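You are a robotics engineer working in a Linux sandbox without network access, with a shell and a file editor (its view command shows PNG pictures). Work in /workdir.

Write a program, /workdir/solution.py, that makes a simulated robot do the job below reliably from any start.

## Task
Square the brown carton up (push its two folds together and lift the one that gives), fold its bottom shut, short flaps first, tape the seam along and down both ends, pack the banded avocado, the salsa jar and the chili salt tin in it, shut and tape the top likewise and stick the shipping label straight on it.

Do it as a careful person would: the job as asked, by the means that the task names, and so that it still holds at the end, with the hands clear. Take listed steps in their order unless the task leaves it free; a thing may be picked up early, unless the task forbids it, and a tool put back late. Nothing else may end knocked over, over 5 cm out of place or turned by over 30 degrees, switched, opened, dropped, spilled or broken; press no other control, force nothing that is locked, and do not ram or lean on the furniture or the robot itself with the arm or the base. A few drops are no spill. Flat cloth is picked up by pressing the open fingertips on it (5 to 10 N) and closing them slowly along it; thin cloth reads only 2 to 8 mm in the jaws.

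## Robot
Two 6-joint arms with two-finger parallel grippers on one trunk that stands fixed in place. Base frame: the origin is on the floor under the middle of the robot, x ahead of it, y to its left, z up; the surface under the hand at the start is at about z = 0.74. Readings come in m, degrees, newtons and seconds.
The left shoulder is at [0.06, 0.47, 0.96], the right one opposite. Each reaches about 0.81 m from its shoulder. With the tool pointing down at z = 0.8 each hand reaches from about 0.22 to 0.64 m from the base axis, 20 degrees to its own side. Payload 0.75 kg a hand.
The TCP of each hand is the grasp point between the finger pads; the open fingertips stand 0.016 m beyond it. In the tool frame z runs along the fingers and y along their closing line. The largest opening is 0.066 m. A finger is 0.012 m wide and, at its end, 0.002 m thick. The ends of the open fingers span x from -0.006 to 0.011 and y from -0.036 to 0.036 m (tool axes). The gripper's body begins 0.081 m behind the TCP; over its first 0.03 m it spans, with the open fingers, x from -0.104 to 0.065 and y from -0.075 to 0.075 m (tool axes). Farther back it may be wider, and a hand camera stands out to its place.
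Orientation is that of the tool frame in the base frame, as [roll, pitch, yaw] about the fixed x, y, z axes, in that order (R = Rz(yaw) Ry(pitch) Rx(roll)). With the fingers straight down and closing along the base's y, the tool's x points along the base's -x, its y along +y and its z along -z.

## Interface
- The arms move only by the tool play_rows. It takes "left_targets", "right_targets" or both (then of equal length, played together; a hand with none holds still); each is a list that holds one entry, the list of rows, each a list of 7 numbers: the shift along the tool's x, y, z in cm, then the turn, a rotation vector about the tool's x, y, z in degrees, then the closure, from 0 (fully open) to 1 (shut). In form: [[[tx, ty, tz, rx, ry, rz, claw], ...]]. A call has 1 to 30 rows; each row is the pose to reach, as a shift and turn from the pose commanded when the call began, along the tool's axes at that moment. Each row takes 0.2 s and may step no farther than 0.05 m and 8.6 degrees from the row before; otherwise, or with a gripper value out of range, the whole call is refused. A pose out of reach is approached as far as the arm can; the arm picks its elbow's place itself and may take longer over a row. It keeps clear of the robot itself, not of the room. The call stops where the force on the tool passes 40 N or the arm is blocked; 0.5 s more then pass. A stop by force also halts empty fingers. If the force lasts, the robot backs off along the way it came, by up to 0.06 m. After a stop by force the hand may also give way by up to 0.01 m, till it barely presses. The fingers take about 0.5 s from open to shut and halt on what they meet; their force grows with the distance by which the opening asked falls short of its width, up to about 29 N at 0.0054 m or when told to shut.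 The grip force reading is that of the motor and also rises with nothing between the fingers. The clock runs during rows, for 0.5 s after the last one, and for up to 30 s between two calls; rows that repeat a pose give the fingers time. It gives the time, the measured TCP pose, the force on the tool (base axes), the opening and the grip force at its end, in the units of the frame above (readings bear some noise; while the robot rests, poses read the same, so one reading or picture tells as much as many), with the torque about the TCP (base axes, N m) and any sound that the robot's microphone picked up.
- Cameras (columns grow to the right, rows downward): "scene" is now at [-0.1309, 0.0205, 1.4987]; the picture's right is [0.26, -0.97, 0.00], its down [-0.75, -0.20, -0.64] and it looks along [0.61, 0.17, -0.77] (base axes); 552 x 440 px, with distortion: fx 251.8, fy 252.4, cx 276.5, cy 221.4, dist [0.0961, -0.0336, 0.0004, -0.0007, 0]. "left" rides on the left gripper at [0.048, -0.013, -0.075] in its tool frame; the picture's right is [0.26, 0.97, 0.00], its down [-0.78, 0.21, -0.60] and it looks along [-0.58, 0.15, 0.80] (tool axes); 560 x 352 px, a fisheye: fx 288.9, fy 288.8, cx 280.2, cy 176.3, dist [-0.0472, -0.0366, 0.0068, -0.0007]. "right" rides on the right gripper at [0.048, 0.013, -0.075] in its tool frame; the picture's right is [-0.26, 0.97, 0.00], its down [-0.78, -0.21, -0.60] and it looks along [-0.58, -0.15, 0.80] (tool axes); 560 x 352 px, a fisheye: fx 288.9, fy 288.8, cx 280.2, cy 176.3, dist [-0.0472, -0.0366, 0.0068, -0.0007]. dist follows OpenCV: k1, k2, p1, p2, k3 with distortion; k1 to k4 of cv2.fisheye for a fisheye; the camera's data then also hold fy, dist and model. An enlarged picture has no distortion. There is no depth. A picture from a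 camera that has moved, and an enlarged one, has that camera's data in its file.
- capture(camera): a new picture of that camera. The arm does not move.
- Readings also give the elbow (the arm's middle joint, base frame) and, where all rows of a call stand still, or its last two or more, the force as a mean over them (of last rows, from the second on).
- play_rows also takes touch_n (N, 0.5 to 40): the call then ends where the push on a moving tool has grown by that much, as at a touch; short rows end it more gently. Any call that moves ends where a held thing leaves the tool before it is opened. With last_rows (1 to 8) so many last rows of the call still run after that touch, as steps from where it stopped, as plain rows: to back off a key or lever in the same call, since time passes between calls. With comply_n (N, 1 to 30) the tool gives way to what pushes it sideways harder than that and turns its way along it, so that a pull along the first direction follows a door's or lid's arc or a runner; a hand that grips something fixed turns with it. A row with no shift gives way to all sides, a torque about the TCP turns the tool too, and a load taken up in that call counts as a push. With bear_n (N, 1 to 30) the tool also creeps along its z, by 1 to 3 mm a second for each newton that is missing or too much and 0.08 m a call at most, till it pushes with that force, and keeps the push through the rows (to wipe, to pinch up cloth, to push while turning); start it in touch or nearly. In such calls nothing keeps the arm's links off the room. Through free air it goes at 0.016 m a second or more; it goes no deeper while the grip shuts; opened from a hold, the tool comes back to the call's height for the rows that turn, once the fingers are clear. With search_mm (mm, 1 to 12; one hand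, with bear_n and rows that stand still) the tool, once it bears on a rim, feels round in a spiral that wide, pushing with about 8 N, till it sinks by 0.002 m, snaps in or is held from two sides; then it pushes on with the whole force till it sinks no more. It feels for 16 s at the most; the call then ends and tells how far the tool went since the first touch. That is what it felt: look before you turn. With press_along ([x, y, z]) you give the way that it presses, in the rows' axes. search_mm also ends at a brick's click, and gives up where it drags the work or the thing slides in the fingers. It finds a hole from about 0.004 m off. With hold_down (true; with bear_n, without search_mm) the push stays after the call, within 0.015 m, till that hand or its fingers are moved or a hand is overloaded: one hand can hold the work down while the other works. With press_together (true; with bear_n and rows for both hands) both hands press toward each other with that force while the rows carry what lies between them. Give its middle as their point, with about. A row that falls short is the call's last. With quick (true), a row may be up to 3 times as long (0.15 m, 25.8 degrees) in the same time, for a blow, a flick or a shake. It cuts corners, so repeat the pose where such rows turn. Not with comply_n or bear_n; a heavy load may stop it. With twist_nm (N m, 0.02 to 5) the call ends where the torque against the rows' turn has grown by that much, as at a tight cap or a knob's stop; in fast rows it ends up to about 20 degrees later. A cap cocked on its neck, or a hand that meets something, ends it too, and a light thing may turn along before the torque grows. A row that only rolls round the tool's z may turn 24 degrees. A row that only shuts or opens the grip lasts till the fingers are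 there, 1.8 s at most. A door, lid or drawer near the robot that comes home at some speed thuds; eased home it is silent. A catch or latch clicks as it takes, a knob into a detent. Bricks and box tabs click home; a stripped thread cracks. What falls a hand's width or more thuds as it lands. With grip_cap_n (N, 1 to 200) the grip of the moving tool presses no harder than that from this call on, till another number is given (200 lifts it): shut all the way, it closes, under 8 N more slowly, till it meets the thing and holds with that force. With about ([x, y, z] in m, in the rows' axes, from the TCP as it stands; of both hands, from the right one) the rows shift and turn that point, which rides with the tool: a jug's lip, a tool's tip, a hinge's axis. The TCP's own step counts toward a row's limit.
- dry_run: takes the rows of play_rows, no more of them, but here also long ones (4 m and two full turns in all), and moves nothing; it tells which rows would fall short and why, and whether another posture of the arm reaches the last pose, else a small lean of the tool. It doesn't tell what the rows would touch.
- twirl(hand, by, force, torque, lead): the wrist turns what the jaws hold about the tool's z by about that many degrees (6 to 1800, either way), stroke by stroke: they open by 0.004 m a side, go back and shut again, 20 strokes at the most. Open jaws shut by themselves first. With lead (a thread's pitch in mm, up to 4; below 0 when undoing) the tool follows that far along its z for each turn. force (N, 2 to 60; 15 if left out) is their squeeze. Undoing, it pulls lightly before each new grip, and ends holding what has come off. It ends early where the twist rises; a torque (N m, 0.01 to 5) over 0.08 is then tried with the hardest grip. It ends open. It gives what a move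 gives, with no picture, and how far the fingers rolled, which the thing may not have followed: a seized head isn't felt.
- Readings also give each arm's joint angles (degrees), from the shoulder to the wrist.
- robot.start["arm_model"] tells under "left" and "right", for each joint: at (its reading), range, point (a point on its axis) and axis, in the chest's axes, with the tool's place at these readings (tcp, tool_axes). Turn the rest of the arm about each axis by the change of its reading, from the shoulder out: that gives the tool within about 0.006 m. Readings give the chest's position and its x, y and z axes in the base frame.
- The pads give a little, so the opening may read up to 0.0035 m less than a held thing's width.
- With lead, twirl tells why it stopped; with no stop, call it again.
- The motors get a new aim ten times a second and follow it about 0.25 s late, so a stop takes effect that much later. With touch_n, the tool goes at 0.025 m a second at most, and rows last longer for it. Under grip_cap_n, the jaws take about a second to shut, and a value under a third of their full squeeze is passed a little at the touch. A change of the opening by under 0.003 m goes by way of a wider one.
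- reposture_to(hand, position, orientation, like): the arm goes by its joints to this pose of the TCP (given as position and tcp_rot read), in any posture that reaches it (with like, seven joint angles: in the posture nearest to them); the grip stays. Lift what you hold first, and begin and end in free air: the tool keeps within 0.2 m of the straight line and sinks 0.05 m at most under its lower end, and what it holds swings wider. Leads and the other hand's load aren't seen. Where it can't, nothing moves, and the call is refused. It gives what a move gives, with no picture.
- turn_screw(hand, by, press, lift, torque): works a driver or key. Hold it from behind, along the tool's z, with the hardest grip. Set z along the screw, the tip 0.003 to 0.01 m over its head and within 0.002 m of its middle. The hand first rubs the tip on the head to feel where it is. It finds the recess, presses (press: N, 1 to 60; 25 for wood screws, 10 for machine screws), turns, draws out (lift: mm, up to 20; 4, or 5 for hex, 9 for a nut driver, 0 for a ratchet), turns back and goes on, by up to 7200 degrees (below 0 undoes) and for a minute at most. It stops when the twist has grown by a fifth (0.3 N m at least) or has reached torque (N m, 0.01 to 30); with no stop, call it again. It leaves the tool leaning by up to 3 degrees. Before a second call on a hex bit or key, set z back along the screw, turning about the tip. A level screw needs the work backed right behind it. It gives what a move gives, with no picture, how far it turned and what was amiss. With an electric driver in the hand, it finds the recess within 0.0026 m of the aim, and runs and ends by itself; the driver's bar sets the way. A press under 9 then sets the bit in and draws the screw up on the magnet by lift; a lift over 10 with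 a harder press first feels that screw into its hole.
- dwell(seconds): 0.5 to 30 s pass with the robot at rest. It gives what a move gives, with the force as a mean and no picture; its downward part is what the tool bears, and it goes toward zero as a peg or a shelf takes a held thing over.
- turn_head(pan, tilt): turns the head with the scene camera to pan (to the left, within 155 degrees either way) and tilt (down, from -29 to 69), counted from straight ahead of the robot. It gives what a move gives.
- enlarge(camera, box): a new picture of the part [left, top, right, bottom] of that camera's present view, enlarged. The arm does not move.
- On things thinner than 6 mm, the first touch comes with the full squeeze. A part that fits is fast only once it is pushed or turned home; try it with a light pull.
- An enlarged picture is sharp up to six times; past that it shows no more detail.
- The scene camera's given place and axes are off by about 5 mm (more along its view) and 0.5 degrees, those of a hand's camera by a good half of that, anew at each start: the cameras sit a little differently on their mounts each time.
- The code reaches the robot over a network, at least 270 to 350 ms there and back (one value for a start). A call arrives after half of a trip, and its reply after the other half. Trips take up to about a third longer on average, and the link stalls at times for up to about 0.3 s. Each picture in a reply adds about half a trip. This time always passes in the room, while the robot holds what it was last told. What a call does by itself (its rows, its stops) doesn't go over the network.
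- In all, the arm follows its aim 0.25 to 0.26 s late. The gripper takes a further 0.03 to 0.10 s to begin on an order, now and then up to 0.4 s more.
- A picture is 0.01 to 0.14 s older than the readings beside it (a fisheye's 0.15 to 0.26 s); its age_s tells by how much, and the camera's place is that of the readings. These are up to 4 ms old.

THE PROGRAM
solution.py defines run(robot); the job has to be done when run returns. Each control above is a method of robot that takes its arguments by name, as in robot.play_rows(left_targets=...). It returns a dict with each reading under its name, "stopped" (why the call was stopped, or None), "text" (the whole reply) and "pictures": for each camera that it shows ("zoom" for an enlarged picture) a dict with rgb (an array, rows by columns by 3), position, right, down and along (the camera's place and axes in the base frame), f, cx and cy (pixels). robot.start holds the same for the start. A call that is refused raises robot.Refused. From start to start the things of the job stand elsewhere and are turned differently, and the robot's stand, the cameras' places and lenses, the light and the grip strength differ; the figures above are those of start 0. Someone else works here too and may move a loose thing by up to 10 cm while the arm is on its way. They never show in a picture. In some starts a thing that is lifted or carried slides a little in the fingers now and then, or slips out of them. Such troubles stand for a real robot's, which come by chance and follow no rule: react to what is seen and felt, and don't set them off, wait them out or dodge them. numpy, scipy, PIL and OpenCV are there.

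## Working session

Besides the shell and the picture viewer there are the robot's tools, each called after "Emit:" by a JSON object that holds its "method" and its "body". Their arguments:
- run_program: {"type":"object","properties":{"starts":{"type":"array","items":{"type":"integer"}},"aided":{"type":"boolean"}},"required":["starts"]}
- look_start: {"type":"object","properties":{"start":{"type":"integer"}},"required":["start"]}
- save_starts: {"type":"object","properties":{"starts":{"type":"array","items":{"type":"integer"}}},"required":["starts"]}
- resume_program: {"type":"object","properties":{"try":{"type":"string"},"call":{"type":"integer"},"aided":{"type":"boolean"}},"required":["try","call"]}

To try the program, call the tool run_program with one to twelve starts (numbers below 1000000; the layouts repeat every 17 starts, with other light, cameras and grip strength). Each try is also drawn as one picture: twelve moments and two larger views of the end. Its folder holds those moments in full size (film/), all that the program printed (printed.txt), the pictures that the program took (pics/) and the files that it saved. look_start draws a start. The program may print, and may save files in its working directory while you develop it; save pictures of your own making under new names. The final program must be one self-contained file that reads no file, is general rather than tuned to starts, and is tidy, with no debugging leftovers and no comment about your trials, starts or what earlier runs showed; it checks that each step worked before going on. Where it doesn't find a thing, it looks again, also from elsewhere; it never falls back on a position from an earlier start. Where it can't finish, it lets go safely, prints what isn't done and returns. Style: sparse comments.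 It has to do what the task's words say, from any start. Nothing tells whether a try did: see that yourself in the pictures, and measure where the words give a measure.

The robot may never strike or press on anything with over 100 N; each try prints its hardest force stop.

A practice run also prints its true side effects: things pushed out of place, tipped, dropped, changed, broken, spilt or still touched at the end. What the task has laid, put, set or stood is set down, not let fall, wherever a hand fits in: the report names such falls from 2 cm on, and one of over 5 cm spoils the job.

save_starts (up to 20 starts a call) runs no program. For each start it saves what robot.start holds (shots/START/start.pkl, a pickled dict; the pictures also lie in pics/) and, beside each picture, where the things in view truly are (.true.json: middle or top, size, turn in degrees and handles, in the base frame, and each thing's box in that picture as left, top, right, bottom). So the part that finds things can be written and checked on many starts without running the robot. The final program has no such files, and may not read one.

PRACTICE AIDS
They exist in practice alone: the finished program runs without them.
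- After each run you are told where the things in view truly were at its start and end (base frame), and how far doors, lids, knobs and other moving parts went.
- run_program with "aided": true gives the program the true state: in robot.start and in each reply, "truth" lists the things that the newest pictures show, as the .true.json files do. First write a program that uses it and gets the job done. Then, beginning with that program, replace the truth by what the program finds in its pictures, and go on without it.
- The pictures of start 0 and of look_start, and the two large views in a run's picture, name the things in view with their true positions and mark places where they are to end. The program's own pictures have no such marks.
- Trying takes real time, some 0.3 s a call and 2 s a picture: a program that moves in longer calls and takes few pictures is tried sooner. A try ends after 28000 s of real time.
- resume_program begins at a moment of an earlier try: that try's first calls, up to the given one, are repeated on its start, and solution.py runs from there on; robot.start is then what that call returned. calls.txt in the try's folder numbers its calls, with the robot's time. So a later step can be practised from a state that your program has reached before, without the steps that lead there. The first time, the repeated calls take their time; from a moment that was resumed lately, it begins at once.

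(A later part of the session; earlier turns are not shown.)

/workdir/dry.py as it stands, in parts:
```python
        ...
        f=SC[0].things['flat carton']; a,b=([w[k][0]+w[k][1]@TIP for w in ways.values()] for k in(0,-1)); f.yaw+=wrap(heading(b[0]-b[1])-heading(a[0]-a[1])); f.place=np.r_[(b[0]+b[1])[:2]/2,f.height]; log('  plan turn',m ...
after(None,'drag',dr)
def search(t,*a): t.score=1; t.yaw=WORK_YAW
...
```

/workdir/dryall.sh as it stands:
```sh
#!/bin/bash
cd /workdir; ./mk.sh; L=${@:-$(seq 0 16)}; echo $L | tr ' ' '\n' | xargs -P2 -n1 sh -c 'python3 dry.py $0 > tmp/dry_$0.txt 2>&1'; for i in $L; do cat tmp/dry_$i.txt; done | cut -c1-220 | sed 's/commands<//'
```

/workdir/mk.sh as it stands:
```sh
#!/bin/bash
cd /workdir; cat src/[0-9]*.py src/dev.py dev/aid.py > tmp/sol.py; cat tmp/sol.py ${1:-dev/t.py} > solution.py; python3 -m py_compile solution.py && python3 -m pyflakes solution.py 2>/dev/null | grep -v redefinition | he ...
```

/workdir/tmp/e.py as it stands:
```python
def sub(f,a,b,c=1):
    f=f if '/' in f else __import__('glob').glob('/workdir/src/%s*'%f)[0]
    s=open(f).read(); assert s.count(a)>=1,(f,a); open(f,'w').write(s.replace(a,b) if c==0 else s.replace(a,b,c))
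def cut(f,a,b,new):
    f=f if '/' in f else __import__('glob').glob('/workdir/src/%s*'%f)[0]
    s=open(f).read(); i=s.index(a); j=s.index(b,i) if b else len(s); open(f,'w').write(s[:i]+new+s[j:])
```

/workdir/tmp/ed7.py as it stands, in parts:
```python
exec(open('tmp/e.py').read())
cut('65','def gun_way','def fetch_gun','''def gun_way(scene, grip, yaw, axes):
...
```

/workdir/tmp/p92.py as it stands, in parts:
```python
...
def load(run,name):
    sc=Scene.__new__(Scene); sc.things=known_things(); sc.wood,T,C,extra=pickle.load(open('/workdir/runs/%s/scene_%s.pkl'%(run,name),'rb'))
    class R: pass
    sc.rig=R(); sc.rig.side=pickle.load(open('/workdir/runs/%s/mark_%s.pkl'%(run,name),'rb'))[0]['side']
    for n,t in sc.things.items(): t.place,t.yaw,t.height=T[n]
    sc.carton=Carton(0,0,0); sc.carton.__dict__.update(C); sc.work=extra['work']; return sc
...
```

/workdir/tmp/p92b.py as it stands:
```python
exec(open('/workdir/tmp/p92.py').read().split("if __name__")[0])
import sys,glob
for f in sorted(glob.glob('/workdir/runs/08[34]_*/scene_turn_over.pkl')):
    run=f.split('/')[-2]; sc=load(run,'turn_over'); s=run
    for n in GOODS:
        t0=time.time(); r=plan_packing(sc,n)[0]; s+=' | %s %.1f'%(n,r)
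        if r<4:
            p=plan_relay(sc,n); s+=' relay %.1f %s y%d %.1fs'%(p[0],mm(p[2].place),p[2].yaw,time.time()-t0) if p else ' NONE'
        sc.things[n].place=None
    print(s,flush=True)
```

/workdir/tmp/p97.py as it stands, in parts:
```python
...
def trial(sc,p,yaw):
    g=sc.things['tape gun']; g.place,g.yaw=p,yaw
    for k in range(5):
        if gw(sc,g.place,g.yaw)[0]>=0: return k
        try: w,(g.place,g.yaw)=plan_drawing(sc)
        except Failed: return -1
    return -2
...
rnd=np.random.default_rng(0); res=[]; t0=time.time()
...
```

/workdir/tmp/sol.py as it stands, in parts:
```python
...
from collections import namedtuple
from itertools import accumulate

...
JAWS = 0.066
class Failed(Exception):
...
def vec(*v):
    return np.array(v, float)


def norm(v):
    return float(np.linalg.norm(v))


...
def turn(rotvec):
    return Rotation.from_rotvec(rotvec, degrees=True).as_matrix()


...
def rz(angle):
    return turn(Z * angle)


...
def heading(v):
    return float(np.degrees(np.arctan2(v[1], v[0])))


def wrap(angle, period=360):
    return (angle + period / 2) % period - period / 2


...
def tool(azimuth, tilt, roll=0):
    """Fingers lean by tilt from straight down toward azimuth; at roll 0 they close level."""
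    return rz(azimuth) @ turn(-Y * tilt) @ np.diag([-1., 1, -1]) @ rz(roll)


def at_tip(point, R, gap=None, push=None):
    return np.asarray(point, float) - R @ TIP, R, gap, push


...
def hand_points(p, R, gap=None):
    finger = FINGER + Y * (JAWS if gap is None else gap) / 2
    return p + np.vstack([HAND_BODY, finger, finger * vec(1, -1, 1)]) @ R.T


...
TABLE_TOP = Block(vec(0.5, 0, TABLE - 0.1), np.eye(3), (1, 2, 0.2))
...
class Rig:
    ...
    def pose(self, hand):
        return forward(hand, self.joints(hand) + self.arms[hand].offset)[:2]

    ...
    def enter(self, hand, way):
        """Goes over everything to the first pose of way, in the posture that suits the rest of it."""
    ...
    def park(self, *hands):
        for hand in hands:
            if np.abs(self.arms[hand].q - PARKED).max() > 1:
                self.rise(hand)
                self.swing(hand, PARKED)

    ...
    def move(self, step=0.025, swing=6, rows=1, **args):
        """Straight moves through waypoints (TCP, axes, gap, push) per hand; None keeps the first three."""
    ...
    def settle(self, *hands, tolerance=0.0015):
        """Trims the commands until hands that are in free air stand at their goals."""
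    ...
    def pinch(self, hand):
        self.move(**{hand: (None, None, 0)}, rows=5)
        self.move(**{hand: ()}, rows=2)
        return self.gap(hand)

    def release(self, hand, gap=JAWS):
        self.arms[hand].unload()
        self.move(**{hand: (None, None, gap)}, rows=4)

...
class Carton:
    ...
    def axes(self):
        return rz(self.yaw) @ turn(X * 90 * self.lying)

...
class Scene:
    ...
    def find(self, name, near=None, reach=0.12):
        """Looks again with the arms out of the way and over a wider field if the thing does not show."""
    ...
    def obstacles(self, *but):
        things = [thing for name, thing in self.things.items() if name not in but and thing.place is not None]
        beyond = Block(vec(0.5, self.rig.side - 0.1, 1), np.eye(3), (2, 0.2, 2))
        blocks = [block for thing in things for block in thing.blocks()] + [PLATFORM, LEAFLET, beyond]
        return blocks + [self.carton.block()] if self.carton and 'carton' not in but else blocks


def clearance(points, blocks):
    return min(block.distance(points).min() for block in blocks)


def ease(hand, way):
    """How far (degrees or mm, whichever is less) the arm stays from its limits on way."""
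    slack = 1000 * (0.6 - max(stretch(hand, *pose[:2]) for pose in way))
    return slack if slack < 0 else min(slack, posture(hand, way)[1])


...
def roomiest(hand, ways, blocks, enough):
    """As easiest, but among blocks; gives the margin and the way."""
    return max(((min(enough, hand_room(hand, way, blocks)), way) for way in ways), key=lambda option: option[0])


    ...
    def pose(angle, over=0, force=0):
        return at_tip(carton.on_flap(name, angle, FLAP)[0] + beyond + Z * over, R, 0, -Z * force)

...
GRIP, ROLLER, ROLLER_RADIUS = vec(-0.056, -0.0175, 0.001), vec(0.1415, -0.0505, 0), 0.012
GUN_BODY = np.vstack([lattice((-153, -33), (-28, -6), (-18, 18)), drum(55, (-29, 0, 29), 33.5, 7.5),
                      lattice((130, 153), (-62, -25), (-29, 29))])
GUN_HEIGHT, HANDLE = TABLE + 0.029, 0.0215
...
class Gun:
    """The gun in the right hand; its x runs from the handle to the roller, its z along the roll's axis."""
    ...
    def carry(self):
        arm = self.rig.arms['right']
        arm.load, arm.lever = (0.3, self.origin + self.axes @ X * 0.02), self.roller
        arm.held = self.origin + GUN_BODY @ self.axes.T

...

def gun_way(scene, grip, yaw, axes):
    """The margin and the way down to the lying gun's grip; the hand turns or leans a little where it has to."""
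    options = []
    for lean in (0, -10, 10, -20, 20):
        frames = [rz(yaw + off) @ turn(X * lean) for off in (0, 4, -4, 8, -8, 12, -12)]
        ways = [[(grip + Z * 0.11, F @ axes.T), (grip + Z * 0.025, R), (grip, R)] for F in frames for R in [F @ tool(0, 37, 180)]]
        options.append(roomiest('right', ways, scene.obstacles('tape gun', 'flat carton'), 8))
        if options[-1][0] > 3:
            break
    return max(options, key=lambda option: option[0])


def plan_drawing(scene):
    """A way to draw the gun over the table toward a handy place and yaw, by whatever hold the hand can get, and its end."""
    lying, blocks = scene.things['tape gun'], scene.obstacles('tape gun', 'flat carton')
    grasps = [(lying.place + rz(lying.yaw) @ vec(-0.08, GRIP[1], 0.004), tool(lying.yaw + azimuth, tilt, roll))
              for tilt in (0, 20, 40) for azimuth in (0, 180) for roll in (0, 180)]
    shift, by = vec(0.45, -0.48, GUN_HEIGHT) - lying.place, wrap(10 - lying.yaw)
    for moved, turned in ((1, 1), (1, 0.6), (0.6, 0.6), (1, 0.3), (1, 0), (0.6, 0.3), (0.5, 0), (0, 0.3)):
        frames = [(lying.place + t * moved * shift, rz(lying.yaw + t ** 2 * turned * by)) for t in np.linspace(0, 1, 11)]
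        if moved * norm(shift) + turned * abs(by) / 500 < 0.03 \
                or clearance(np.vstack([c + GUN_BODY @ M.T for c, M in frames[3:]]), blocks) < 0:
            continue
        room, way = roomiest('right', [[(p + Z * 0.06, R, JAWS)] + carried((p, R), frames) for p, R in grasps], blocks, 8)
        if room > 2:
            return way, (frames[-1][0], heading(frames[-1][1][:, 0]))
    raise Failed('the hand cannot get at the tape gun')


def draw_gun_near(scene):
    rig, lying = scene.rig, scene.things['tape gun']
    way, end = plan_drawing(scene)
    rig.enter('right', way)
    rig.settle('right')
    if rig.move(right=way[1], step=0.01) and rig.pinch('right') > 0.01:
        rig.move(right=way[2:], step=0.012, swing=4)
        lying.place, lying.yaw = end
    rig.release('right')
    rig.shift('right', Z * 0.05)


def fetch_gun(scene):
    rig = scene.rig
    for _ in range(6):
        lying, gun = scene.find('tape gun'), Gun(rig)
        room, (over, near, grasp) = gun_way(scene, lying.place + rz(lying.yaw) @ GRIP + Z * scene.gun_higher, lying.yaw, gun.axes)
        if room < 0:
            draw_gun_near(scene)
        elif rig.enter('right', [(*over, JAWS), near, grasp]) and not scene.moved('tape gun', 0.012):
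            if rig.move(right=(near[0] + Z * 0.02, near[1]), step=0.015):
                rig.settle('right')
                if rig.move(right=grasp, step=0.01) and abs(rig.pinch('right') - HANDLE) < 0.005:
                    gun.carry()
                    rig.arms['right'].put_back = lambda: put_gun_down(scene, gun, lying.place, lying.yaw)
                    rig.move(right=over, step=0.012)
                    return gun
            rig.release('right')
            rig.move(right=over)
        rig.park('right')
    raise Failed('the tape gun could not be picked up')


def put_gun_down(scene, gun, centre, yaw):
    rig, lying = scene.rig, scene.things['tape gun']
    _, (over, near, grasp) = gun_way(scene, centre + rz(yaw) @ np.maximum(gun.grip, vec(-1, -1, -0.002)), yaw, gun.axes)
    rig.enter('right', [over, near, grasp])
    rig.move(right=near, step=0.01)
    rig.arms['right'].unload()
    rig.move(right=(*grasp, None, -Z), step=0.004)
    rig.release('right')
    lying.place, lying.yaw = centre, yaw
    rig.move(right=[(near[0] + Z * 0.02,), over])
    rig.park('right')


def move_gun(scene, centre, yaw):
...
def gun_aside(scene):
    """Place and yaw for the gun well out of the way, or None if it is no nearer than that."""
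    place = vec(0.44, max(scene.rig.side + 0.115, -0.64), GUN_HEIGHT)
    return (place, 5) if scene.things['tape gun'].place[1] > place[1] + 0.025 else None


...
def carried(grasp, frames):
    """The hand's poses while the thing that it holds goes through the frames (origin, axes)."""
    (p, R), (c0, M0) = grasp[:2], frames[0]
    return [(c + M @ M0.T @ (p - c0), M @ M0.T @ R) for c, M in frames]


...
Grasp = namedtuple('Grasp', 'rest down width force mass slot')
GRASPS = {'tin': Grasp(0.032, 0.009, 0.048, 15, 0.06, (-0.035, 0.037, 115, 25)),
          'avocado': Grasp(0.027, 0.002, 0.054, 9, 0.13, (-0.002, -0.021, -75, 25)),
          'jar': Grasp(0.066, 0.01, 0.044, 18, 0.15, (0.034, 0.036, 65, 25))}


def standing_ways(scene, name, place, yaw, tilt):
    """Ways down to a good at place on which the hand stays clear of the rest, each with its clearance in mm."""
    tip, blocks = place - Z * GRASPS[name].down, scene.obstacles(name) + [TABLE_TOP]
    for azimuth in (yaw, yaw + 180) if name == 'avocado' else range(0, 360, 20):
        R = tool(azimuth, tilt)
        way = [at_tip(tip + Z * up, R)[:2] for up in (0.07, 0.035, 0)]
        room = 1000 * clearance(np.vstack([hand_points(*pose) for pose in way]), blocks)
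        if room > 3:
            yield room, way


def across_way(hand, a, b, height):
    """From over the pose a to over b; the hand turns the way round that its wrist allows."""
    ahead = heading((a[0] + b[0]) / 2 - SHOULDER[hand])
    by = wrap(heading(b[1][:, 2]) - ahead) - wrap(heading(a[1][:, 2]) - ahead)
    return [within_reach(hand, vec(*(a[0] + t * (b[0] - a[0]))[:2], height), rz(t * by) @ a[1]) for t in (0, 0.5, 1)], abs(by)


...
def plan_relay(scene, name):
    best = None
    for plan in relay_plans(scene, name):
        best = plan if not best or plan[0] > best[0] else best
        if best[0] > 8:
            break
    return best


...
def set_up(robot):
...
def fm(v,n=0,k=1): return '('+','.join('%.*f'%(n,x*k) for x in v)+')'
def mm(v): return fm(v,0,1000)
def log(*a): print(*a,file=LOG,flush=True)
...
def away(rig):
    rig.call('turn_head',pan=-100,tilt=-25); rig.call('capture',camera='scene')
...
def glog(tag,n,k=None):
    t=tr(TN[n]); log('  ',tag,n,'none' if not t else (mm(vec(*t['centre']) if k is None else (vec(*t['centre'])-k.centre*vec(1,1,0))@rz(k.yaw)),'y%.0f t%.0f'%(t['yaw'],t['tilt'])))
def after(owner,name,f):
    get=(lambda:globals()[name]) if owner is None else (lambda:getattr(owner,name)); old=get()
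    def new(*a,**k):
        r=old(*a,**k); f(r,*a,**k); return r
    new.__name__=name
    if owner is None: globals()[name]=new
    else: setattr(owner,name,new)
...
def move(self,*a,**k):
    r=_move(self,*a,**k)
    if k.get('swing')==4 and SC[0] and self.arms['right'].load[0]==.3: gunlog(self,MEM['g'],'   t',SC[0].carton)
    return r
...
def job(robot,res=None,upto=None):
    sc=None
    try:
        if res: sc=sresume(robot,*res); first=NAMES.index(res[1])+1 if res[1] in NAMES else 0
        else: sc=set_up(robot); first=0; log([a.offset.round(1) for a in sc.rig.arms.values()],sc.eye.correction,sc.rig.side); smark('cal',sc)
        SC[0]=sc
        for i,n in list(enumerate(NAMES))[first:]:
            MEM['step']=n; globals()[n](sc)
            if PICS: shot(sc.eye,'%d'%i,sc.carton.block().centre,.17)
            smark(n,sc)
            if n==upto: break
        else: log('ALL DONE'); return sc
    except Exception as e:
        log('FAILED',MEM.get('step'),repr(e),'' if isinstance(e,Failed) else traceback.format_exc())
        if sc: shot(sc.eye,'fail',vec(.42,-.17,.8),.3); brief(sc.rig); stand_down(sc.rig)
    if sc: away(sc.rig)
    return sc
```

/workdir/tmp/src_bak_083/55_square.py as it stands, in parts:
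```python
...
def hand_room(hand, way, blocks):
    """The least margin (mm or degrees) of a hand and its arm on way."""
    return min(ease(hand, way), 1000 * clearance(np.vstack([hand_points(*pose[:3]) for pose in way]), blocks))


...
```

```bash
cd /workdir; cat > tmp/p97b.py <<'E'
exec(open('/workdir/tmp/p92.py').read().split("if __name__")[0])
AX=tool(0,52,180).T
sc=load('084_start97','fold_top'); B=sc.obstacles('tape gun','flat carton'); print(sc.rig.side)
yaw=23; grip=vec(.415,-.687,.769)+rz(yaw)@GRIP
for lean in (0,-10,10,-20,20,30,-30):
    for off in (0,-12):
        F=rz(yaw+off)@turn(X*lean); R=F@tool(0,37,180); way=[(grip + Z * 0.11, F @ AX.T), (grip + Z * 0.025, R), (grip, R)]
        print(lean,off,round(ease('right',way)),[round(1000*clearance(hand_points(*w),B)) for w in way],round(1000*clearance(hand_points(*way[2]),[TABLE_TOP])))
g=sc.things['tape gun']; g.place,g.yaw=vec(.415,-.687,.769),23
try: w,e=plan_drawing(sc); print(e,fm(w[0][1][:,2],2))
except Failed as e: print(e)
E
python3 tmp/p97b.py
```

```text
-0.778235294117647
0 0 39 [-52, -46, -46] 16
0 -12 41 [-39, -36, -36] 16
-10 0 41 [-43, -34, -34] 10
-10 -12 43 [-29, -23, -23] 10
10 0 36 [-60, -56, -56] 10
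10 -12 38 [-46, -46, -46] 10
-20 0 42 [-34, -20, -20] 5
-20 -12 43 [-20, -13, -13] 5
20 0 32 [-73, -74, -74] 5
20 -12 35 [-55, -56, -56] 5
30 0 27 [-91, -90, -90] 1
30 -12 30 [-72, -78, -78] 1
-30 0 41 [-33, -16, -16] 1
-30 -12 30 [-10, 0, 0] 1
the hand cannot get at the tape gun
```

```bash
cd /workdir; cat > tmp/ed8.py <<'E'
exec(open('tmp/e.py').read())
cut('65','def gun_way','def draw_gun_near','''def gun_way(scene, grip, yaw, axes):
    """The margin and the way down to the lying gun's grip; the hand turns a little off its line where it has to."""
    ways = [[(grip + Z * 0.11, rz(yaw + off) @ axes.T), (grip + Z * 0.025, R), (grip, R)]
            for off in (0, 4, -4, 8, -8, 12, -12) for R in [rz(yaw + off) @ tool(0, 37, 180)]]
    return roomiest('right', ways, scene.obstacles('tape gun', 'flat carton'), 8)


def plan_drawing(scene):
    """A way to draw the gun over the table toward a handy place and yaw, by whatever hold the hand can get, and its end."""
    lying, blocks = scene.things['tape gun'], scene.obstacles('tape gun', 'flat carton')
    by, grip = wrap(10 - lying.yaw), lying.place + rz(lying.yaw) @ vec(-0.07, GRIP[1], 0.004)
    for lean, (moved, turned), goal in product((0, 15, 28), ((1, 1), (1, 0.6), (0.6, 0.6), (1, 0.3), (1, 0), (0.5, 0)),
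                                               (vec(0.45, -0.48, GUN_HEIGHT), vec(0.57, -0.42, GUN_HEIGHT))):
        shift = moved * (goal - lying.place)
        frames = [(lying.place + t * shift, rz(lying.yaw + t ** 2 * turned * by)) for t in np.linspace(0, 1, 9)]
        if norm(shift) + turned * abs(by) / 500 < 0.04 \\
                or clearance(np.vstack([c + GUN_BODY @ M.T for c, M in frames[3:]]), blocks) < 0:
            continue
        holds = [rz(lying.yaw) @ turn(X * side) @ tool(azimuth, tilt, roll)
                 for tilt in (0, 20, 40) for azimuth in (0, 180) for roll in (0, 180) for side in {-lean, lean}]
        room, way = roomiest('right', [[(grip + Z * 0.06, R, 0.055)] + carried((grip, R), frames) for R in holds], blocks, 8)
        if room > 2:
            return way, (frames[-1][0], heading(frames[-1][1][:, 0]))
    raise Failed('the hand cannot get at the tape gun')


''')
sub('10','from itertools import accumulate','from itertools import accumulate, product')
sub('50','''    return min(ease(hand, way), 1000 * clearance(np.vstack([hand_points(*pose[:3]) for pose in way]), blocks))''','''    return min(ease(hand, way), 1000 * clearance(np.vstack([hand_points(*pose[:3]) for pose in way]), blocks))''')
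sub('65','max(scene.rig.side + 0.115, -0.64)','max(scene.rig.side + 0.115, min(scene.rig.side + 0.16, -0.57), -0.62)')
E
python3 tmp/ed8.py; ./mk.sh; sed -i 's/^def gw.*/def gw(sc,place,yaw):/' tmp/p97.py; cat >> tmp/p97.py <<'E'
print('97',trial(sc,vec(.415,-.687,.769),23))
res=[]
while len(res)<40:
    p=vec(rnd.uniform(.38,.5),rnd.uniform(-.72,-.62),.769); yaw=rnd.uniform(-40,50)
    if clearance(p+GUN_BODY@rz(yaw).T,sc.obstacles('tape gun','flat carton'))<-.008: continue
    res.append((trial(sc,p,yaw),mm(p[:2]),round(yaw)))
print(np.unique([r[0] for r in res],return_counts=True),time.time()-t0); print([r for r in res if r[0]<0])
E
python3 tmp/p97.py | tail -7; sed -n '/^def place_flat/,/^def /p' src/55_square.py
```

```text
97 (np.float64(-38.508631436134614), np.float64(4.2227610689489594e-15))
78 -1
(array([-1,  0,  1]), array([ 4, 35, 21])) 10.071192026138306
[(-1, '(553,-146)', -84), (-1, '(508,-271)', -120), (-1, '(424,-348)', -136), (-1, '(544,-202)', -87)]
97 1
(array([-1,  0,  1]), array([ 1, 21, 18])) 23.2945716381073
[(-1, '(495,-648)', 42)]
def place_flat(scene):
    """Makes room for squaring the carton up, and tells where along its folds the hands are to work."""
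    ample = 9
    for _ in range(9):
        flat = scene.find('flat carton')
        room, place, offset = plan_squaring(scene, ample)
        cramped = room < min(ample, 7)
        if (cramped or work_room(scene, scene.work) < 0.018) and gun_aside(scene):
            move_gun(scene, *gun_aside(scene))
        elif cramped and abs(wrap(SQUARING_YAW - flat.yaw)) > 7:
            turn_flat(scene)
        elif place is None:
            break
        elif norm(place - flat.place) < 0.004:
            return offset
        else:
            shift_flat(scene, place)
            ample = max(3, min(ample, room) - 3)
    raise Failed('there is no room to square the carton up')


def lift_fold(rig, folds, yaw, angles, force, step):
```

```bash
cd /workdir; python3 - <<'E'
exec(open('tmp/e.py').read())
sub('65','max(scene.rig.side + 0.115, min(scene.rig.side + 0.16, -0.57), -0.62)','max(scene.rig.side + 0.115, -0.64)')
E
cat > dev/t2.py <<'E'
def run(robot):
    sc=set_up(robot); SC[0]=sc; rig=sc.rig
    k=int(round(sc.things['tape gun'].place[1]*-1000)); log('gun',k)
    def show(tag): sc.rig.park('right'); sc.find('tape gun',reach=.2); glog(tag,'tape gun')
    try:
        if k<480:
            # wall case: draw it to the wall by the reverse of a recovery
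            g=sc.things['tape gun']; move_gun(sc,vec(.45,-.55,GUN_HEIGHT),10); show('aside'); g=sc.things['tape gun']; p0,y0=g.place,g.yaw
            g.place,g.yaw=vec(.415,sc.rig.side+.095,GUN_HEIGHT),23; way,end=plan_drawing(sc); log('rev',fm(way[1][1][:,2],2),fm(way[1][1][:,1],2),end)
            there=g.place,g.yaw; g.place,g.yaw=p0,y0
            fr=[(there[0],rz(23))]+[(p0+t*(there[0]-p0),rz(y0+t*(23-y0))) for t in np.linspace(0,1,7)]
            w=carried(way[1],fr)[1:]; rig.enter('right',[(w[0][0]+Z*.06,w[0][1],.055)]+w); rig.settle('right'); rig.move(right=w[0],step=.01); rig.pinch('right'); glog('held','tape gun')
            rig.move(right=w[1:],step=.012); rig.release('right',.05); rig.shift('right',Z*.05); g.place,g.yaw=there; show('at wall')
        else:
            move_gun(sc,vec(.47,-.55,GUN_HEIGHT),-70); show('odd')
            draw_gun_near(sc); show('drawn')
            move_gun(sc,vec(.5,-.52,GUN_HEIGHT),75); show('odd')
            draw_gun_near(sc); show('drawn')
        move_gun(sc,*sc.gun_home); show('home'); log('ALL DONE')
    except Exception as e: log('FAILED',repr(e),traceback.format_exc())
    away(rig)
E
./mk.sh dev/t2.py
```

```text
(no output)
```

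Emit:
{"method": "run_program", "body": {"starts": [97,101], "aided": true}}

```text
start 97: the program ran to its end; ended at 274 s after 149 calls; force stops 0; side effects: none; picture: runs/085_start97/film.png
truly, at the start (base frame, m): banded avocado middle [0.349, 0.041, 0.772], turned 0.0 degrees; brown carton inside top [0.362, -0.115, 0.813], turned -90.0 degrees; salsa jar middle [0.297, 0.111, 0.778], turned 0.0 degrees; chili salt tin middle [0.387, 0.111, 0.761], turned 0.0 degrees; shipping label middle [0.543, 0.103, 0.815], turned -118.0 degrees; goods tray middle [0.342, 0.077, 0.746], turned 0.0 degrees; brown carton left bottom flap middle [0.325, -0.085, 0.748], turned to 0.0 degrees (shut 90.0, open 0.0); brown carton front bottom flap middle [0.321, -0.115, 0.742], turned to 0.0 degrees (shut 90.0, open 0.0); brown carton back bottom flap middle [0.321, -0.255, 0.751], turned to 0.0 degrees (shut 90.0, open 0.0); brown carton left wall middle [0.407, -0.085, 0.748], turned to 2.0 degrees (shut 90.0, open 0.0); brown carton back wall middle [0.407, -0.255, 0.751], turned to 178.0 degrees (shut 90.0, open 0.0); brown carton left top flap middle [0.489, -0.085, 0.748], turned to 0.0 degrees (shut 90.0, open 0.0); brown carton front top flap middle [0.493, -0.115, 0.742], turned to 0.0 degrees (shut 90.0, open 0.0); brown carton back top flap middle [0.493, -0.255, 0.751], turned to 0.0 degrees (shut 90.0, open 0.0); label feeder middle [0.566, 0.091, 0.777], turned -118.0 degrees
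truly, at the end (base frame, m): banded avocado middle [0.349, 0.041, 0.772], turned 0.0 degrees; brown carton inside top [0.362, -0.115, 0.813], turned -90.0 degrees; salsa jar middle [0.297, 0.111, 0.778], turned 0.0 degrees; chili salt tin middle [0.387, 0.111, 0.761], turned 0.0 degrees; shipping label middle [0.543, 0.103, 0.815], turned -118.0 degrees; red tape gun middle [0.446, -0.468, 0.769], turned 3.0 degrees; brown carton back bottom flap middle [0.321, -0.255, 0.751], turned to 0.0 degrees (shut 90.0, open 0.0); brown carton right wall middle [0.407, -0.285, 0.744], turned to 2.0 degrees (shut 90.0, open 0.0); brown carton back wall middle [0.407, -0.255, 0.751], turned to 178.0 degrees (shut 90.0, open 0.0); linen caddy middle [0.537, 0.62, 0.764], turned -90.0 degrees; brown carton back top flap middle [0.493, -0.255, 0.751], turned to 0.0 degrees (shut 90.0, open 0.0)
truly, parts that move: brown carton left bottom flap turns from 90 (shut) to 0 (open) degrees: 0 at the start, 0 to 0 on the way, 0 at the end; brown carton front bottom flap turns from 90 (shut) to 0 (open) degrees: 0 at the start, 0 to 0 on the way, 0 at the end; brown carton back bottom flap turns from 90 (shut) to 0 (open) degrees: 0 at the start, 0 to 0 on the way, 0 at the end; brown carton left wall turns from 90 (shut) to 0 (open) degrees: 2 at the start, 2 to 2 on the way, 2 at the end; brown carton back wall turns from 90 (shut) to 0 (open) degrees: 178 at the start, 178 to 178 on the way, 178 at the end; brown carton left top flap turns from 90 (shut) to 0 (open) degrees: 0 at the start, 0 to 0 on the way, 0 at the end; brown carton front top flap turns from 90 (shut) to 0 (open) degrees: 0 at the start, 0 to 0 on the way, 0 at the end; brown carton back top flap turns from 90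 (shut) to 0 (open) degrees: 0 at the start, 0 to 0 on the way, 0 at the end

start 101: the program ran to its end; ended at 296 s after 166 calls; force stops 0; side effects: none; picture: runs/085_start101/film.png
truly, at the start (base frame, m): brown carton middle [0.373, -0.205, 0.742], turned -100.0 degrees; banded avocado middle [0.467, 0.186, 0.772], turned 179.0 degrees; brown carton inside top [0.329, -0.197, 0.813], turned -100.0 degrees; salsa jar middle [0.517, 0.115, 0.778], turned 179.0 degrees; chili salt tin middle [0.427, 0.117, 0.761], turned 179.0 degrees; shipping label middle [0.536, -0.019, 0.815], turned -117.0 degrees; brown carton left wall middle [0.378, -0.175, 0.748], turned to 2.0 degrees (shut 90.0, open 0.0); brown carton left bottom flap middle [0.296, -0.161, 0.748], turned to 0.0 degrees (shut 90.0, open 0.0); brown carton left top flap middle [0.459, -0.189, 0.748], turned to 0.0 degrees (shut 90.0, open 0.0); brown carton front bottom flap middle [0.287, -0.19, 0.742], turned to 0.0 degrees (shut 90.0, open 0.0); brown carton front top flap middle [0.458, -0.219, 0.742], turned to 0.0 degrees (shut 90.0, open 0.0); brown carton back wall middle [0.349, -0.342, 0.751], turned to 178.0 degrees (shut 90.0, open 0.0); brown carton back bottom flap middle [0.264, -0.328, 0.751], turned to 0.0 degrees (shut 90.0, open 0.0); brown carton back top flap middle [0.434, -0.357, 0.751], turned to 0.0 degrees (shut 90.0, open 0.0); label feeder middle [0.559, -0.03, 0.777], turned -117.0 degrees; goods tray middle [0.473, 0.15, 0.746], turned 179.0 degrees
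truly, at the end (base frame, m): brown carton middle [0.368, -0.187, 0.742], turned -105.0 degrees; banded avocado middle [0.467, 0.186, 0.772], turned 179.0 degrees; brown carton inside top [0.325, -0.176, 0.813], turned -105.0 degrees; salsa jar middle [0.517, 0.115, 0.778], turned 179.0 degrees; chili salt tin middle [0.427, 0.117, 0.761], turned 179.0 degrees; shipping label middle [0.536, -0.019, 0.815], turned -117.0 degrees; brown carton back wall middle [0.331, -0.322, 0.751], turned to 178.0 degrees (shut 90.0, open 0.0); red tape gun middle [0.429, -0.597, 0.769], turned 12.0 degrees; brown carton right bottom flap middle [0.244, -0.329, 0.744], turned to -0.0 degrees (shut 90.0, open 0.0); brown carton back top flap middle [0.415, -0.345, 0.751], turned to 0.0 degrees (shut 90.0, open 0.0); brown carton back bottom flap middle [0.248, -0.299, 0.751], turned to 0.0 degrees (shut 90.0, open 0.0); linen caddy middle [0.537, 0.52, 0.764], turned -90.0 degrees; caddy knob middle [0.395, 0.737, 0.761], turned -90.0 degrees
truly, parts that move: brown carton left wall turns from 90 (shut) to 0 (open) degrees: 2 at the start, 2 to 2 on the way, 2 at the end; brown carton left bottom flap turns from 90 (shut) to 0 (open) degrees: 0 at the start, 0 to 0 on the way, 0 at the end; brown carton left top flap turns from 90 (shut) to 0 (open) degrees: 0 at the start, 0 to 0 on the way, 0 at the end; brown carton front bottom flap turns from 90 (shut) to 0 (open) degrees: 0 at the start, 0 to 0 on the way, 0 at the end; brown carton front top flap turns from 90 (shut) to 0 (open) degrees: 0 at the start, 0 to 0 on the way, 0 at the end; brown carton back wall turns from 90 (shut) to 0 (open) degrees: 178 at the start, 178 to 178 on the way, 178 at the end; brown carton back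 bottom flap turns from 90 (shut) to 0 (open) degrees: 0 at the start, 0 to 0 on the way, 0 at the end; brown carton back top flap turns from 90 (shut) to 0 (open) degrees: 0 at the start, 0 to 0 on the way, 0 at the end
```

```bash
cd /workdir; for s in 97 101; do echo == $s; grep -v "^  look [tajl][riav]" runs/085_start$s/log.txt | cut -c1-150; done
```

```text
== 97
  look flat carton (412,-186,750) y-90 0.85 err(5,-1) y+0
gun 468
  pinch 21.8 r(414,-485,759)e(2,-1,-1)F(-3,1,6)  w=2
  release r(413,-576,757)e(2,-1,1)F(0,-0,-3)  w=2
   aside tape gun ('(446,-557,769)', 'y9 t0')
rev (-0.51,-0.43,-0.74) (0.38,-0.89,0.26) (array([ 0.45 , -0.48 ,  0.769]), 9.999999999999998)
  pinch 25.1 r(384,-587,760)e(3,-1,2)F(-3,1,7)  w=2
   held tape gun ('(449,-556,770)', 'y9 t2')
  release r(353,-735,763)e(1,-1,4)F(5,-1,-2) 
   at wall tape gun ('(410,-687,769)', 'y22 t0')
  pinch 26.3 r(357,-735,758)e(2,-2,-0)F(-0,1,6) 
  release r(378,-514,759)e(1,1,1)F(-4,1,3)  w=2
  pinch 21.8 r(416,-513,758)e(2,-0,-1)F(-4,0,2)  w=2
  release r(414,-485,757)e(2,-0,1)F(-2,1,-4)  w=2
   home tape gun ('(446,-468,769)', 'y3 t0')
ALL DONE
== 101
  look flat carton (367,-273,750) y-99 0.85 err(6,1) y+1
gun 589
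  pinch 22.1 r(400,-616,758)e(0,0,-1)F(-2,1,3) C(373,-205,742) y-100 t0 w=2
  release r(440,-515,757)e(1,0,0)F(-2,0,-4) C(373,-205,742) y-100 t0 w=2
   odd tape gun ('(459,-553,769)', 'y-71 t0')
  pinch 21.8 r(426,-494,755)e(-2,0,-2)F(-2,0,3) C(373,-205,742) y-100 t0 w=2
  release r(378,-510,756)e(-2,-0,-1)F(2,0,-0) C(368,-187,742) y-105 t0 w=2
   drawn tape gun ('(435,-486,769)', 'y8 t0')
  pinch 22.1 r(409,-510,760)e(3,-2,1)F(-3,-0,4) C(368,-187,742) y-105 t0 w=2
  release r(508,-568,758)e(2,-2,1)F(6,-4,-3) C(368,-187,742) y-105 t0 w=2
   odd tape gun ('(496,-530,769)', 'y74 t0')
  pinch 21.8 r(499,-602,756)e(-2,1,-1)F(-3,0,3) C(368,-187,742) y-105 t0 w=2
  release r(380,-508,757)e(0,2,0)F(2,-0,0) C(368,-187,742) y-105 t0 w=2
   drawn tape gun ('(442,-482,769)', 'y10 t0')
  pinch 22.1 r(414,-504,758)e(0,-0,-1)F(-2,-1,5) C(368,-187,742) y-105 t0 w=2
  release r(402,-618,758)e(2,-2,2)F(-2,-0,-0) C(368,-187,742) y-105 t0 w=2
   home tape gun ('(429,-597,769)', 'y12 t0')
ALL DONE
```

```bash
cd /workdir; python3 - <<'E'
exec(open('tmp/e.py').read())
sub('75',"Grasp(0.032, 0.009,","Grasp(0.032, 0.012,")
sub('75',"Grasp(0.027, 0.002,","Grasp(0.027, 0.006,")
sub('75',"Grasp(0.066, 0.01,","Grasp(0.066, 0.012,")
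E
./mk.sh; python3 tmp/p92b.py; grep -h "   in " runs/08[34]_*/log.txt | sort -k2,2 | awk '{print $2,$3,$4,$5}' | tr '\n' ';'
```

```text
083_start76 | tin 0.0 relay 7.8 (345,-32,772) y0 19.7s | avocado 0.0 relay 5.1 (315,-32,767) y30 9.4s | jar 13.5
083_start78 | tin 7.6 | avocado 6.9 | jar 0.0 relay 11.9 (352,48,811) y0 1.2s
083_start79 | tin 0.0 relay 7.8 (343,32,772) y0 76.6s | avocado 0.0 relay 8.4 (312,32,767) y50 0.6s | jar 0.0 relay 11.9 (343,32,806) y0 1.2s
083_start81 | tin 0.0 relay 7.8 (360,-48,772) y0 12.7s | avocado 4.4 | jar 0.0 relay 11.9 (390,80,811) y0 1.1s
083_start82 | tin 0.0 relay 7.8 (331,16,772) y0 51.0s | avocado 0.0 relay 8.7 (331,48,767) y70 0.3s | jar 0.0 relay 11.7 (331,16,806) y0 1.0s
083_start84 | tin 0.0 relay 7.8 (410,32,772) y0 8.3s | avocado 0.0 relay 8.5 (410,16,767) y30 0.3s | jar 0.0 relay 11.9 (410,32,806) y0 1.0s
083_start85 | tin 0.0 relay 7.8 (338,32,772) y0 24.4s | avocado 0.0 relay 8.1 (338,48,767) y30 0.6s | jar 0.0 relay 11.7 (338,32,806) y0 1.2s
083_start86 | tin 7.5 | avocado 6.8 | jar 0.0 relay 11.9 (375,64,811) y0 1.1s
083_start88 | tin 0.0 relay 7.8 (354,16,772) y0 35.8s | avocado 0.0 relay 8.4 (370,64,767) y30 0.7s | jar 0.0 relay 8.6 (354,16,806) y0 0.8s
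083_start89 | tin 0.0 relay 7.8 (332,16,772) y0 17.7s | avocado 0.0 relay 8.2 (332,16,767) y30 0.3s | jar 0.0 relay 11.9 (332,16,806) y0 1.5s
083_start90 | tin 7.6 | avocado 6.9 | jar 0.0 relay 11.9 (372,32,811) y0 0.9s
084_start100 | tin 7.6 | avocado 6.9 | jar 0.0 relay 11.9 (341,48,811) y0 1.9s
084_start101 | tin 0.0 relay 7.8 (408,32,772) y0 10.9s | avocado 0.0 relay 8.5 (408,16,767) y30 0.8s | jar 0.0 relay 11.9 (408,32,806) y0 1.2s
084_start102 | tin 0.0 relay 7.8 (336,32,772) y0 26.2s | avocado 0.0 relay 8.3 (305,32,767) y50 0.3s | jar 0.0 relay 11.7 (336,32,806) y0 1.2s
084_start91 | tin 5.3 | avocado 5.2 | jar 0.0 relay 11.9 (312,0,806) y0 1.3s
084_start92 | tin 7.1 | avocado 0.0 relay 8.6 (343,-80,767) y130 0.7s | jar 14.9
084_start93 | tin 0.0 relay 7.8 (286,-16,772) y0 23.3s | avocado 0.0 relay 5.4 (316,-32,767) y30 9.9s | jar 14.0
084_start94 | tin 7.7 | avocado 7.1 | jar 7.3
084_start95 | tin 7.6 | avocado 6.9 | jar 0.0 relay 11.9 (352,48,811) y0 1.4s
084_start96 | tin 0.0 relay 7.8 (343,32,772) y0 82.3s | avocado 0.0 relay 8.1 (343,32,767) y30 0.3s | jar 0.0 relay 11.9 (343,32,806) y0 0.9s
084_start97 | tin 6.3 | avocado 0.0 relay 8.1 (339,-48,767) y70 0.5s | jar 14.9
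084_start98 | tin 0.0 relay 7.8 (362,-48,772) y0 12.6s | avocado 2.2 relay 7.3 (362,-48,767) y130 5.2s | jar 0.0 relay 11.9 (391,80,811) y0 1.2s
avocado ('(-0,-13,771)', 'y72 t0');avocado ('(-0,-20,771)', 'y-108 t0');avocado ('(-1,-15,771)', 'y74 t0');avocado ('(-1,-17,771)', 'y71 t0');avocado ('(-1,-21,771)', 'y-106 t0');avocado ('(-13,-27,771)', 'y65 t0');avocado ('(-2,-25,771)', 'y-106 t0');avocado ('(-2,-27,771)', 'y-106 t0');avocado ('(-3,-16,771)', 'y72 t0');avocado ('(-3,-17,771)', 'y71 t0');avocado ('(-3,-26,771)', 'y-93 t0');avocado ('(-4,-16,771)', 'y74 t0');avocado ('(-6,-14,771)', 'y73 t0');avocado ('(-6,-16,771)', 'y74 t0');avocado ('(-9,-15,771)', 'y75 t0');avocado ('(1,-23,771)', 'y-79 t0');avocado ('(10,-21,771)', 'y-105 t0');avocado ('(2,-21,771)', 'y-107 t0');avocado ('(3,-10,771)', 'y73 t0');avocado ('(7,-19,771)', 'y-107 t0');jar ('(-23,-31,770)', 'y68 t90');jar ('(20,32,779)', 'y-63 t10');jar ('(20,34,780)', 'y-106 t11');jar ('(21,30,779)', 'y-49 t8');jar ('(21,34,780)', 'y-49 t12');jar ('(23,18,781)', 'y-93 t16');jar ('(24,28,779)', 'y-70 t10');jar ('(24,28,780)', 'y-105 t12');jar ('(26,29,780)', 'y172 t7');jar ('(27,40,779)', 'y-88 t10');jar ('(29,29,780)', 'y-45 t0');jar ('(29,30,780)', 'y-11 t0');jar ('(31,29,780)', 'y-107 t0');jar ('(31,31,780)', 'y171 t4');jar ('(31,34,779)', 'y-101 t10');jar ('(31,34,780)', 'y43 t0');jar ('(32,39,780)', 'y-42 t0');jar ('(32,40,780)', 'y-104 t0');jar ('(33,34,780)', 'y-105 t0');jar ('(34,35,780)', 'y-74 t0');jar ('(36,42,780)', 'y-91 t0');tin ('(-24,36,762)', 'y-48 t6');tin ('(-26,39,763)', 'y-71 t8');tin ('(-27,36,763)', 'y-3 t7');tin ('(-29,36,763)', 'y37 t0');tin ('(-31,34,763)', 'y19 t0');tin ('(-31,35,763)', 'y72 t8');tin ('(-32,28,763)', 'y-5 t8');tin ('(-32,31,763)', 'y-177 t8');tin ('(-32,34,762)', 'y6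 t7');tin ('(-32,37,763)', 'y-12 t0');tin ('(-33,33,763)', 'y-177 t0');tin ('(-33,37,763)', 'y-119 t8');tin ('(-34,32,763)', 'y-3 t8');tin ('(-35,34,763)', 'y-119 t0');tin ('(-35,34,763)', 'y-154 t0');tin ('(-35,37,763)', 'y-14 t8');tin ('(-36,35,763)', 'y-12 t0');tin ('(-36,36,763)', 'y-119 t0');tin ('(-36,37,763)', 'y-114 t0');tin ('(-37,36,763)', 'y-118 t0');tin ('(-37,38,763)', 'y170 t0');tin ('(-39,27,763)', 'y-5 t0');
```

```bash
cd /workdir; python3 - <<'E'
exec(open('tmp/e.py').read())
cut('75','def standing_ways','def across_way','''def standing_ways(scene, name, place, yaw, tilt):
    """Ways down to a good at place on which the hand stays clear of the rest, each with its margin in mm."""
    tip, low = place - Z * GRASPS[name].down, scene.things['tray'].blocks() + [TABLE_TOP]
    for azimuth in (yaw, yaw + 180) if name == 'avocado' else range(0, 360, 20):
        way = [at_tip(tip + Z * up, tool(azimuth, tilt))[:2] for up in (0.07, 0.035, 0)]
        points = np.vstack([hand_points(*pose) for pose in way])
        room = 1000 * min(clearance(points, scene.obstacles(name, 'tray')), clearance(points, low) + 0.004)
        if room > 3:
            yield room, way


''')
sub('75','if best[0] > 8:','if best[0] > 7.5:')
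E
./mk.sh; time python3 tmp/p92b.py | cut -c1-150
```

```text
083_start76 | tin 0.0 relay 10.5 (345,-32,772) y0 0.4s | avocado 0.0 relay 5.1 (315,-32,767) y30 9.8s | jar 13.5
083_start78 | tin 11.6 | avocado 10.9 | jar 0.0 relay 11.9 (352,48,811) y0 1.2s
083_start79 | tin 0.0 relay 11.4 (343,32,772) y0 0.9s | avocado 0.0 relay 10.4 (312,32,767) y50 0.6s | jar 0.0 relay 11.9 (343,32,806) y0 0.9s
083_start81 | tin 0.0 relay 10.7 (360,-48,772) y0 0.5s | avocado 4.4 | jar 0.0 relay 11.9 (390,80,811) y0 1.2s
083_start82 | tin 0.0 relay 10.8 (331,16,772) y0 0.7s | avocado 0.0 relay 10.2 (331,48,767) y70 0.3s | jar 0.0 relay 11.7 (331,16,806) y0 1.0s
083_start84 | tin 0.0 relay 11.8 (410,32,772) y0 0.7s | avocado 0.0 relay 10.2 (410,16,767) y70 0.1s | jar 0.0 relay 11.9 (410,32,806) y0 0.5s
083_start85 | tin 0.0 relay 9.9 (338,32,772) y0 0.7s | avocado 0.0 relay 10.6 (338,48,767) y30 0.6s | jar 0.0 relay 11.7 (338,32,806) y0 1.0s
083_start86 | tin 8.6 | avocado 10.8 | jar 0.0 relay 11.9 (375,64,811) y0 1.0s
083_start88 | tin 0.0 relay 8.1 (354,16,772) y0 0.7s | avocado 0.0 relay 7.6 (354,48,767) y50 0.2s | jar 0.0 relay 8.6 (354,16,806) y0 0.8s
083_start89 | tin 0.0 relay 8.6 (332,16,772) y0 0.7s | avocado 0.0 relay 10.2 (332,16,767) y70 0.1s | jar 0.0 relay 11.9 (332,16,806) y0 1.0s
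083_start90 | tin 11.6 | avocado 10.9 | jar 0.0 relay 11.9 (372,32,811) y0 0.8s
084_start100 | tin 10.2 | avocado 10.9 | jar 0.0 relay 11.9 (341,48,811) y0 1.2s
084_start101 | tin 0.0 relay 11.8 (408,32,772) y0 0.7s | avocado 0.0 relay 8.8 (408,16,767) y70 0.2s | jar 0.0 relay 11.9 (408,32,806) y0 0.7s
084_start102 | tin 0.0 relay 9.3 (336,32,772) y0 0.6s | avocado 0.0 relay 8.5 (305,32,767) y50 0.3s | jar 0.0 relay 11.7 (336,32,806) y0 1.1s
084_start91 | tin 5.3 | avocado 5.2 | jar 0.0 relay 11.9 (312,0,806) y0 1.2s
084_start92 | tin 7.2 | avocado 0.0 relay 10.2 (343,-80,767) y130 0.7s | jar 14.9
084_start93 | tin 0.0 relay 9.3 (286,-16,772) y0 0.6s | avocado 0.0 relay 5.4 (316,-32,767) y30 9.8s | jar 14.0
084_start94 | tin 11.7 | avocado 11.1 | jar 7.3
084_start95 | tin 11.6 | avocado 10.9 | jar 0.0 relay 11.9 (352,48,811) y0 1.2s
084_start96 | tin 0.0 relay 11.4 (343,32,772) y0 0.7s | avocado 0.0 relay 8.2 (343,32,767) y30 0.1s | jar 0.0 relay 11.9 (343,32,806) y0 1.1s
084_start97 | tin 6.3 | avocado 0.0 relay 8.0 (370,48,772) y70 0.1s | jar 14.9
084_start98 | tin 0.0 relay 11.0 (362,-48,772) y0 0.5s | avocado 2.2 relay 8.2 (406,64,772) y50 0.2s | jar 0.0 relay 11.9 (391,80,811) y0 1.3s
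real	0m51.689s
user	0m51.596s
sys	0m0.126s
```

```bash
cd /workdir; time ./dryall.sh 2>&1 | grep -v "other 8\|other 1[012]\|leaflet"
```

```text
0 | calls | 163 | 21s |   plan 8 (440,-110,750) -0.03 |   plan 8 (440,-110,750) -0.03 | FAILED tape_bottom Failed('the tape gun could not be picked up')
1 | calls | 81 | 9s |   plan -1 (370,-290,750) -0.03 | FAILED square_up Failed('the tape gun could not be picked up')
2 | calls | 81 | 13s |   plan -1 (370,-190,750) -0.03 | FAILED square_up Failed('the tape gun could not be picked up')
3 | calls | 163 | 11s |   plan 10 (390,-70,750) -0.03 |   plan 10 (390,-70,750) -0.03 | FAILED tape_bottom Failed('the tape gun could not be picked up')
4 | calls | 163 | 11s |   plan 10 (410,-240,750) 0.03 |   plan 10 (410,-240,750) 0.03 | FAILED tape_bottom Failed('the tape gun could not be picked up')
5 | calls | 69 | 11s |   plan 4 (380,-250,750) -0.03 | FAILED square_up Failed('the tape gun could not be picked up')
6 | calls | 155 | 8s |   plan 10 (370,-179,750) 0 | FAILED tape_bottom Failed('the tape gun could not be picked up')
7 | calls | 164 | 18s |   plan 10 (350,-280,750) -0.03 |   plan 10 (350,-280,750) -0.03 | FAILED tape_bottom Failed('the tape gun could not be picked up')
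8 | calls | 81 | 10s |   plan -4 (360,-250,750) 0.03 | FAILED square_up Failed('the tape gun could not be picked up')
9 | calls | 81 | 9s |   plan -1 (360,-250,750) -0.03 | FAILED square_up Failed('the tape gun could not be picked up')
     square_up right platform 4 fetch_gun<move_gun<place_flat<square_up
10 | calls | 163 | 11s |   plan 10 (350,-270,750) -0.03 |   plan 10 (350,-270,750) -0.03 | FAILED tape_bottom Failed('the tape gun could not be picked up')
11 | calls | 163 | 14s |   plan 8 (370,-110,750) -0.03 |   plan 8 (370,-110,750) -0.03 | FAILED tape_bottom Failed('the tape gun could not be picked up')
12 | calls | 81 | 10s |   plan -4 (410,-220,750) -0.03 | FAILED square_up Failed('the tape gun could not be picked up')
13 | calls | 81 | 12s |   plan -1 (400,-270,750) -0.03 | FAILED square_up Failed('the tape gun could not be picked up')
14 | calls | 81 | 12s |   plan -20 False 0 | FAILED square_up Failed('the tape gun could not be picked up')
15 | calls | 69 | 9s |   plan -3 (350,-230,750) -0.03 | FAILED square_up Failed('the tape gun could not be picked up')
16 | calls | 163 | 14s |   plan 7 (350,-270,750) -0.03 |   plan 7 (350,-270,750) -0.03 | FAILED tape_bottom Failed('the tape gun could not be picked up')
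real	1m53.534s
user	3m29.922s
sys	0m1.599s
```

```bash
cd /workdir; python3 - <<'E'
exec(open('tmp/e.py').read())
cut('65','def fetch_gun','def put_gun_down','''def grip_gun(rig, near, grasp):
    if not rig.move(right=(near[0] + Z * 0.02, near[1]), step=0.015):
        return False
    rig.settle('right')
    return rig.move(right=grasp, step=0.01) and rig.pinch('right') and rig.holds('right', HANDLE, 0.005)


def fetch_gun(scene):
    rig = scene.rig
    for _ in range(6):
        lying, gun = scene.find('tape gun'), Gun(rig)
        grip = lying.place + rz(lying.yaw) @ GRIP + Z * scene.gun_higher
        room, (over, near, grasp) = gun_way(scene, grip, lying.yaw, gun.axes)
        if room < 0:
            draw_gun_near(scene)
        elif rig.enter('right', [(*over, JAWS), near, grasp]) and not scene.moved('tape gun', 0.012):
            if grip_gun(rig, near, grasp):
                gun.carry()
                rig.arms['right'].put_back = lambda: put_gun_down(scene, gun, lying.place, lying.yaw)
                rig.move(right=over, step=0.012)
                return gun
            rig.release('right')
            rig.move(right=over)
        rig.park('right')
    raise Failed('the tape gun could not be picked up')


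''')
s=open('dry.py').read()
s=s.replace("after(None,'drag',dr)","after(None,'drag',dr); after(None,'gun_way',lambda r,*a:r[0]<5 and log('  plan gunroom %.0f'%r[0])); after(None,'draw_gun_near',lambda *a:log('!! DRAW'))")
open('dry.py','w').write(s)
E
time ./dryall.sh 2>&1 | grep -v "other 8\|other 1[012]\|leaflet"
```

```text
0 | calls | 375 | 32s |   plan 8 (440,-110,750) -0.03 |   plan 8 (440,-110,750) -0.03
1 | calls | 361 | 26s |   plan -1 (370,-290,750) -0.03 |   plan 12 (380,-270,750) -0.03 |   plan 12 (380,-270,750) -0.03
2 | calls | 388 | 30s |   plan -1 (370,-190,750) -0.03 |   plan 12 (401,-112,750) 0
3 | calls | 378 | 25s |   plan 10 (390,-70,750) -0.03 |   plan 10 (390,-70,750) -0.03
4 | calls | 388 | 25s |   plan 10 (410,-240,750) 0.03 |   plan 10 (410,-240,750) 0.03
5 | calls | 387 | 62s |   plan 4 (380,-250,750) -0.03 |   plan 4 (380,-250,750) -0.03 |   plan turn (380,-260,750) -80 |   plan 11 (380,-260,750) -0.03
     fold_top left other 9 press_short_flaps<fold_first_long_flap<fold_flaps<fold_top
6 | calls | 348 | 21s |   plan 10 (370,-179,750) 0
7 | calls | 356 | 30s |   plan 10 (350,-280,750) -0.03 |   plan 10 (350,-280,750) -0.03
8 | calls | 390 | 45s |   plan -4 (360,-250,750) 0.03 |   plan 9 (380,-270,750) -0.03 |   plan 9 (380,-270,750) -0.03
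9 | calls | 352 | 25s |   plan -1 (360,-250,750) -0.03 |   plan 13 (391,-263,750) -0.03
     square_up right platform 4 fetch_gun<move_gun<place_flat<square_up
10 | calls | 355 | 22s |   plan 10 (350,-270,750) -0.03 |   plan 10 (350,-270,750) -0.03
     fold_top left other 9 press_short_flaps<fold_first_long_flap<fold_flaps<fold_top
     stick_label left posture 3 enter<take_label<stick_label
11 | calls | 376 | 27s |   plan 8 (370,-110,750) -0.03 |   plan 8 (370,-110,750) -0.03
     fold_top left other 9 press_short_flaps<fold_first_long_flap<fold_flaps<fold_top
12 | calls | 375 | 30s |   plan -4 (410,-220,750) -0.03 |   plan 10 (380,-270,750) -0.03 |   plan 10 (380,-270,750) -0.03
13 | calls | 405 | 32s |   plan -1 (400,-270,750) -0.03 |   plan 9 (440,-220,750) 0 |   plan 9 (440,-220,750) 0
14 | calls | 441 | 57s |   plan -20 False 0 |   plan -20 False 0 |   plan turn (410,-40,750) 7 |   plan turn (410,-40,750) -36 |   plan turn (410,-40,750) -80 |   plan 10 (400,-40,750) 0 |   plan 10 (400,-40,750) 0
15 | calls | 373 | 29s |   plan -3 (350,-230,750) -0.03 |   plan 13 (370,-270,750) -0.03 |   plan 13 (370,-270,750) -0.03
16 | calls | 383 | 26s |   plan 7 (350,-270,750) -0.03 |   plan 7 (350,-270,750) -0.03
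real	4m45.345s
user	9m7.049s
sys	0m2.610s
```

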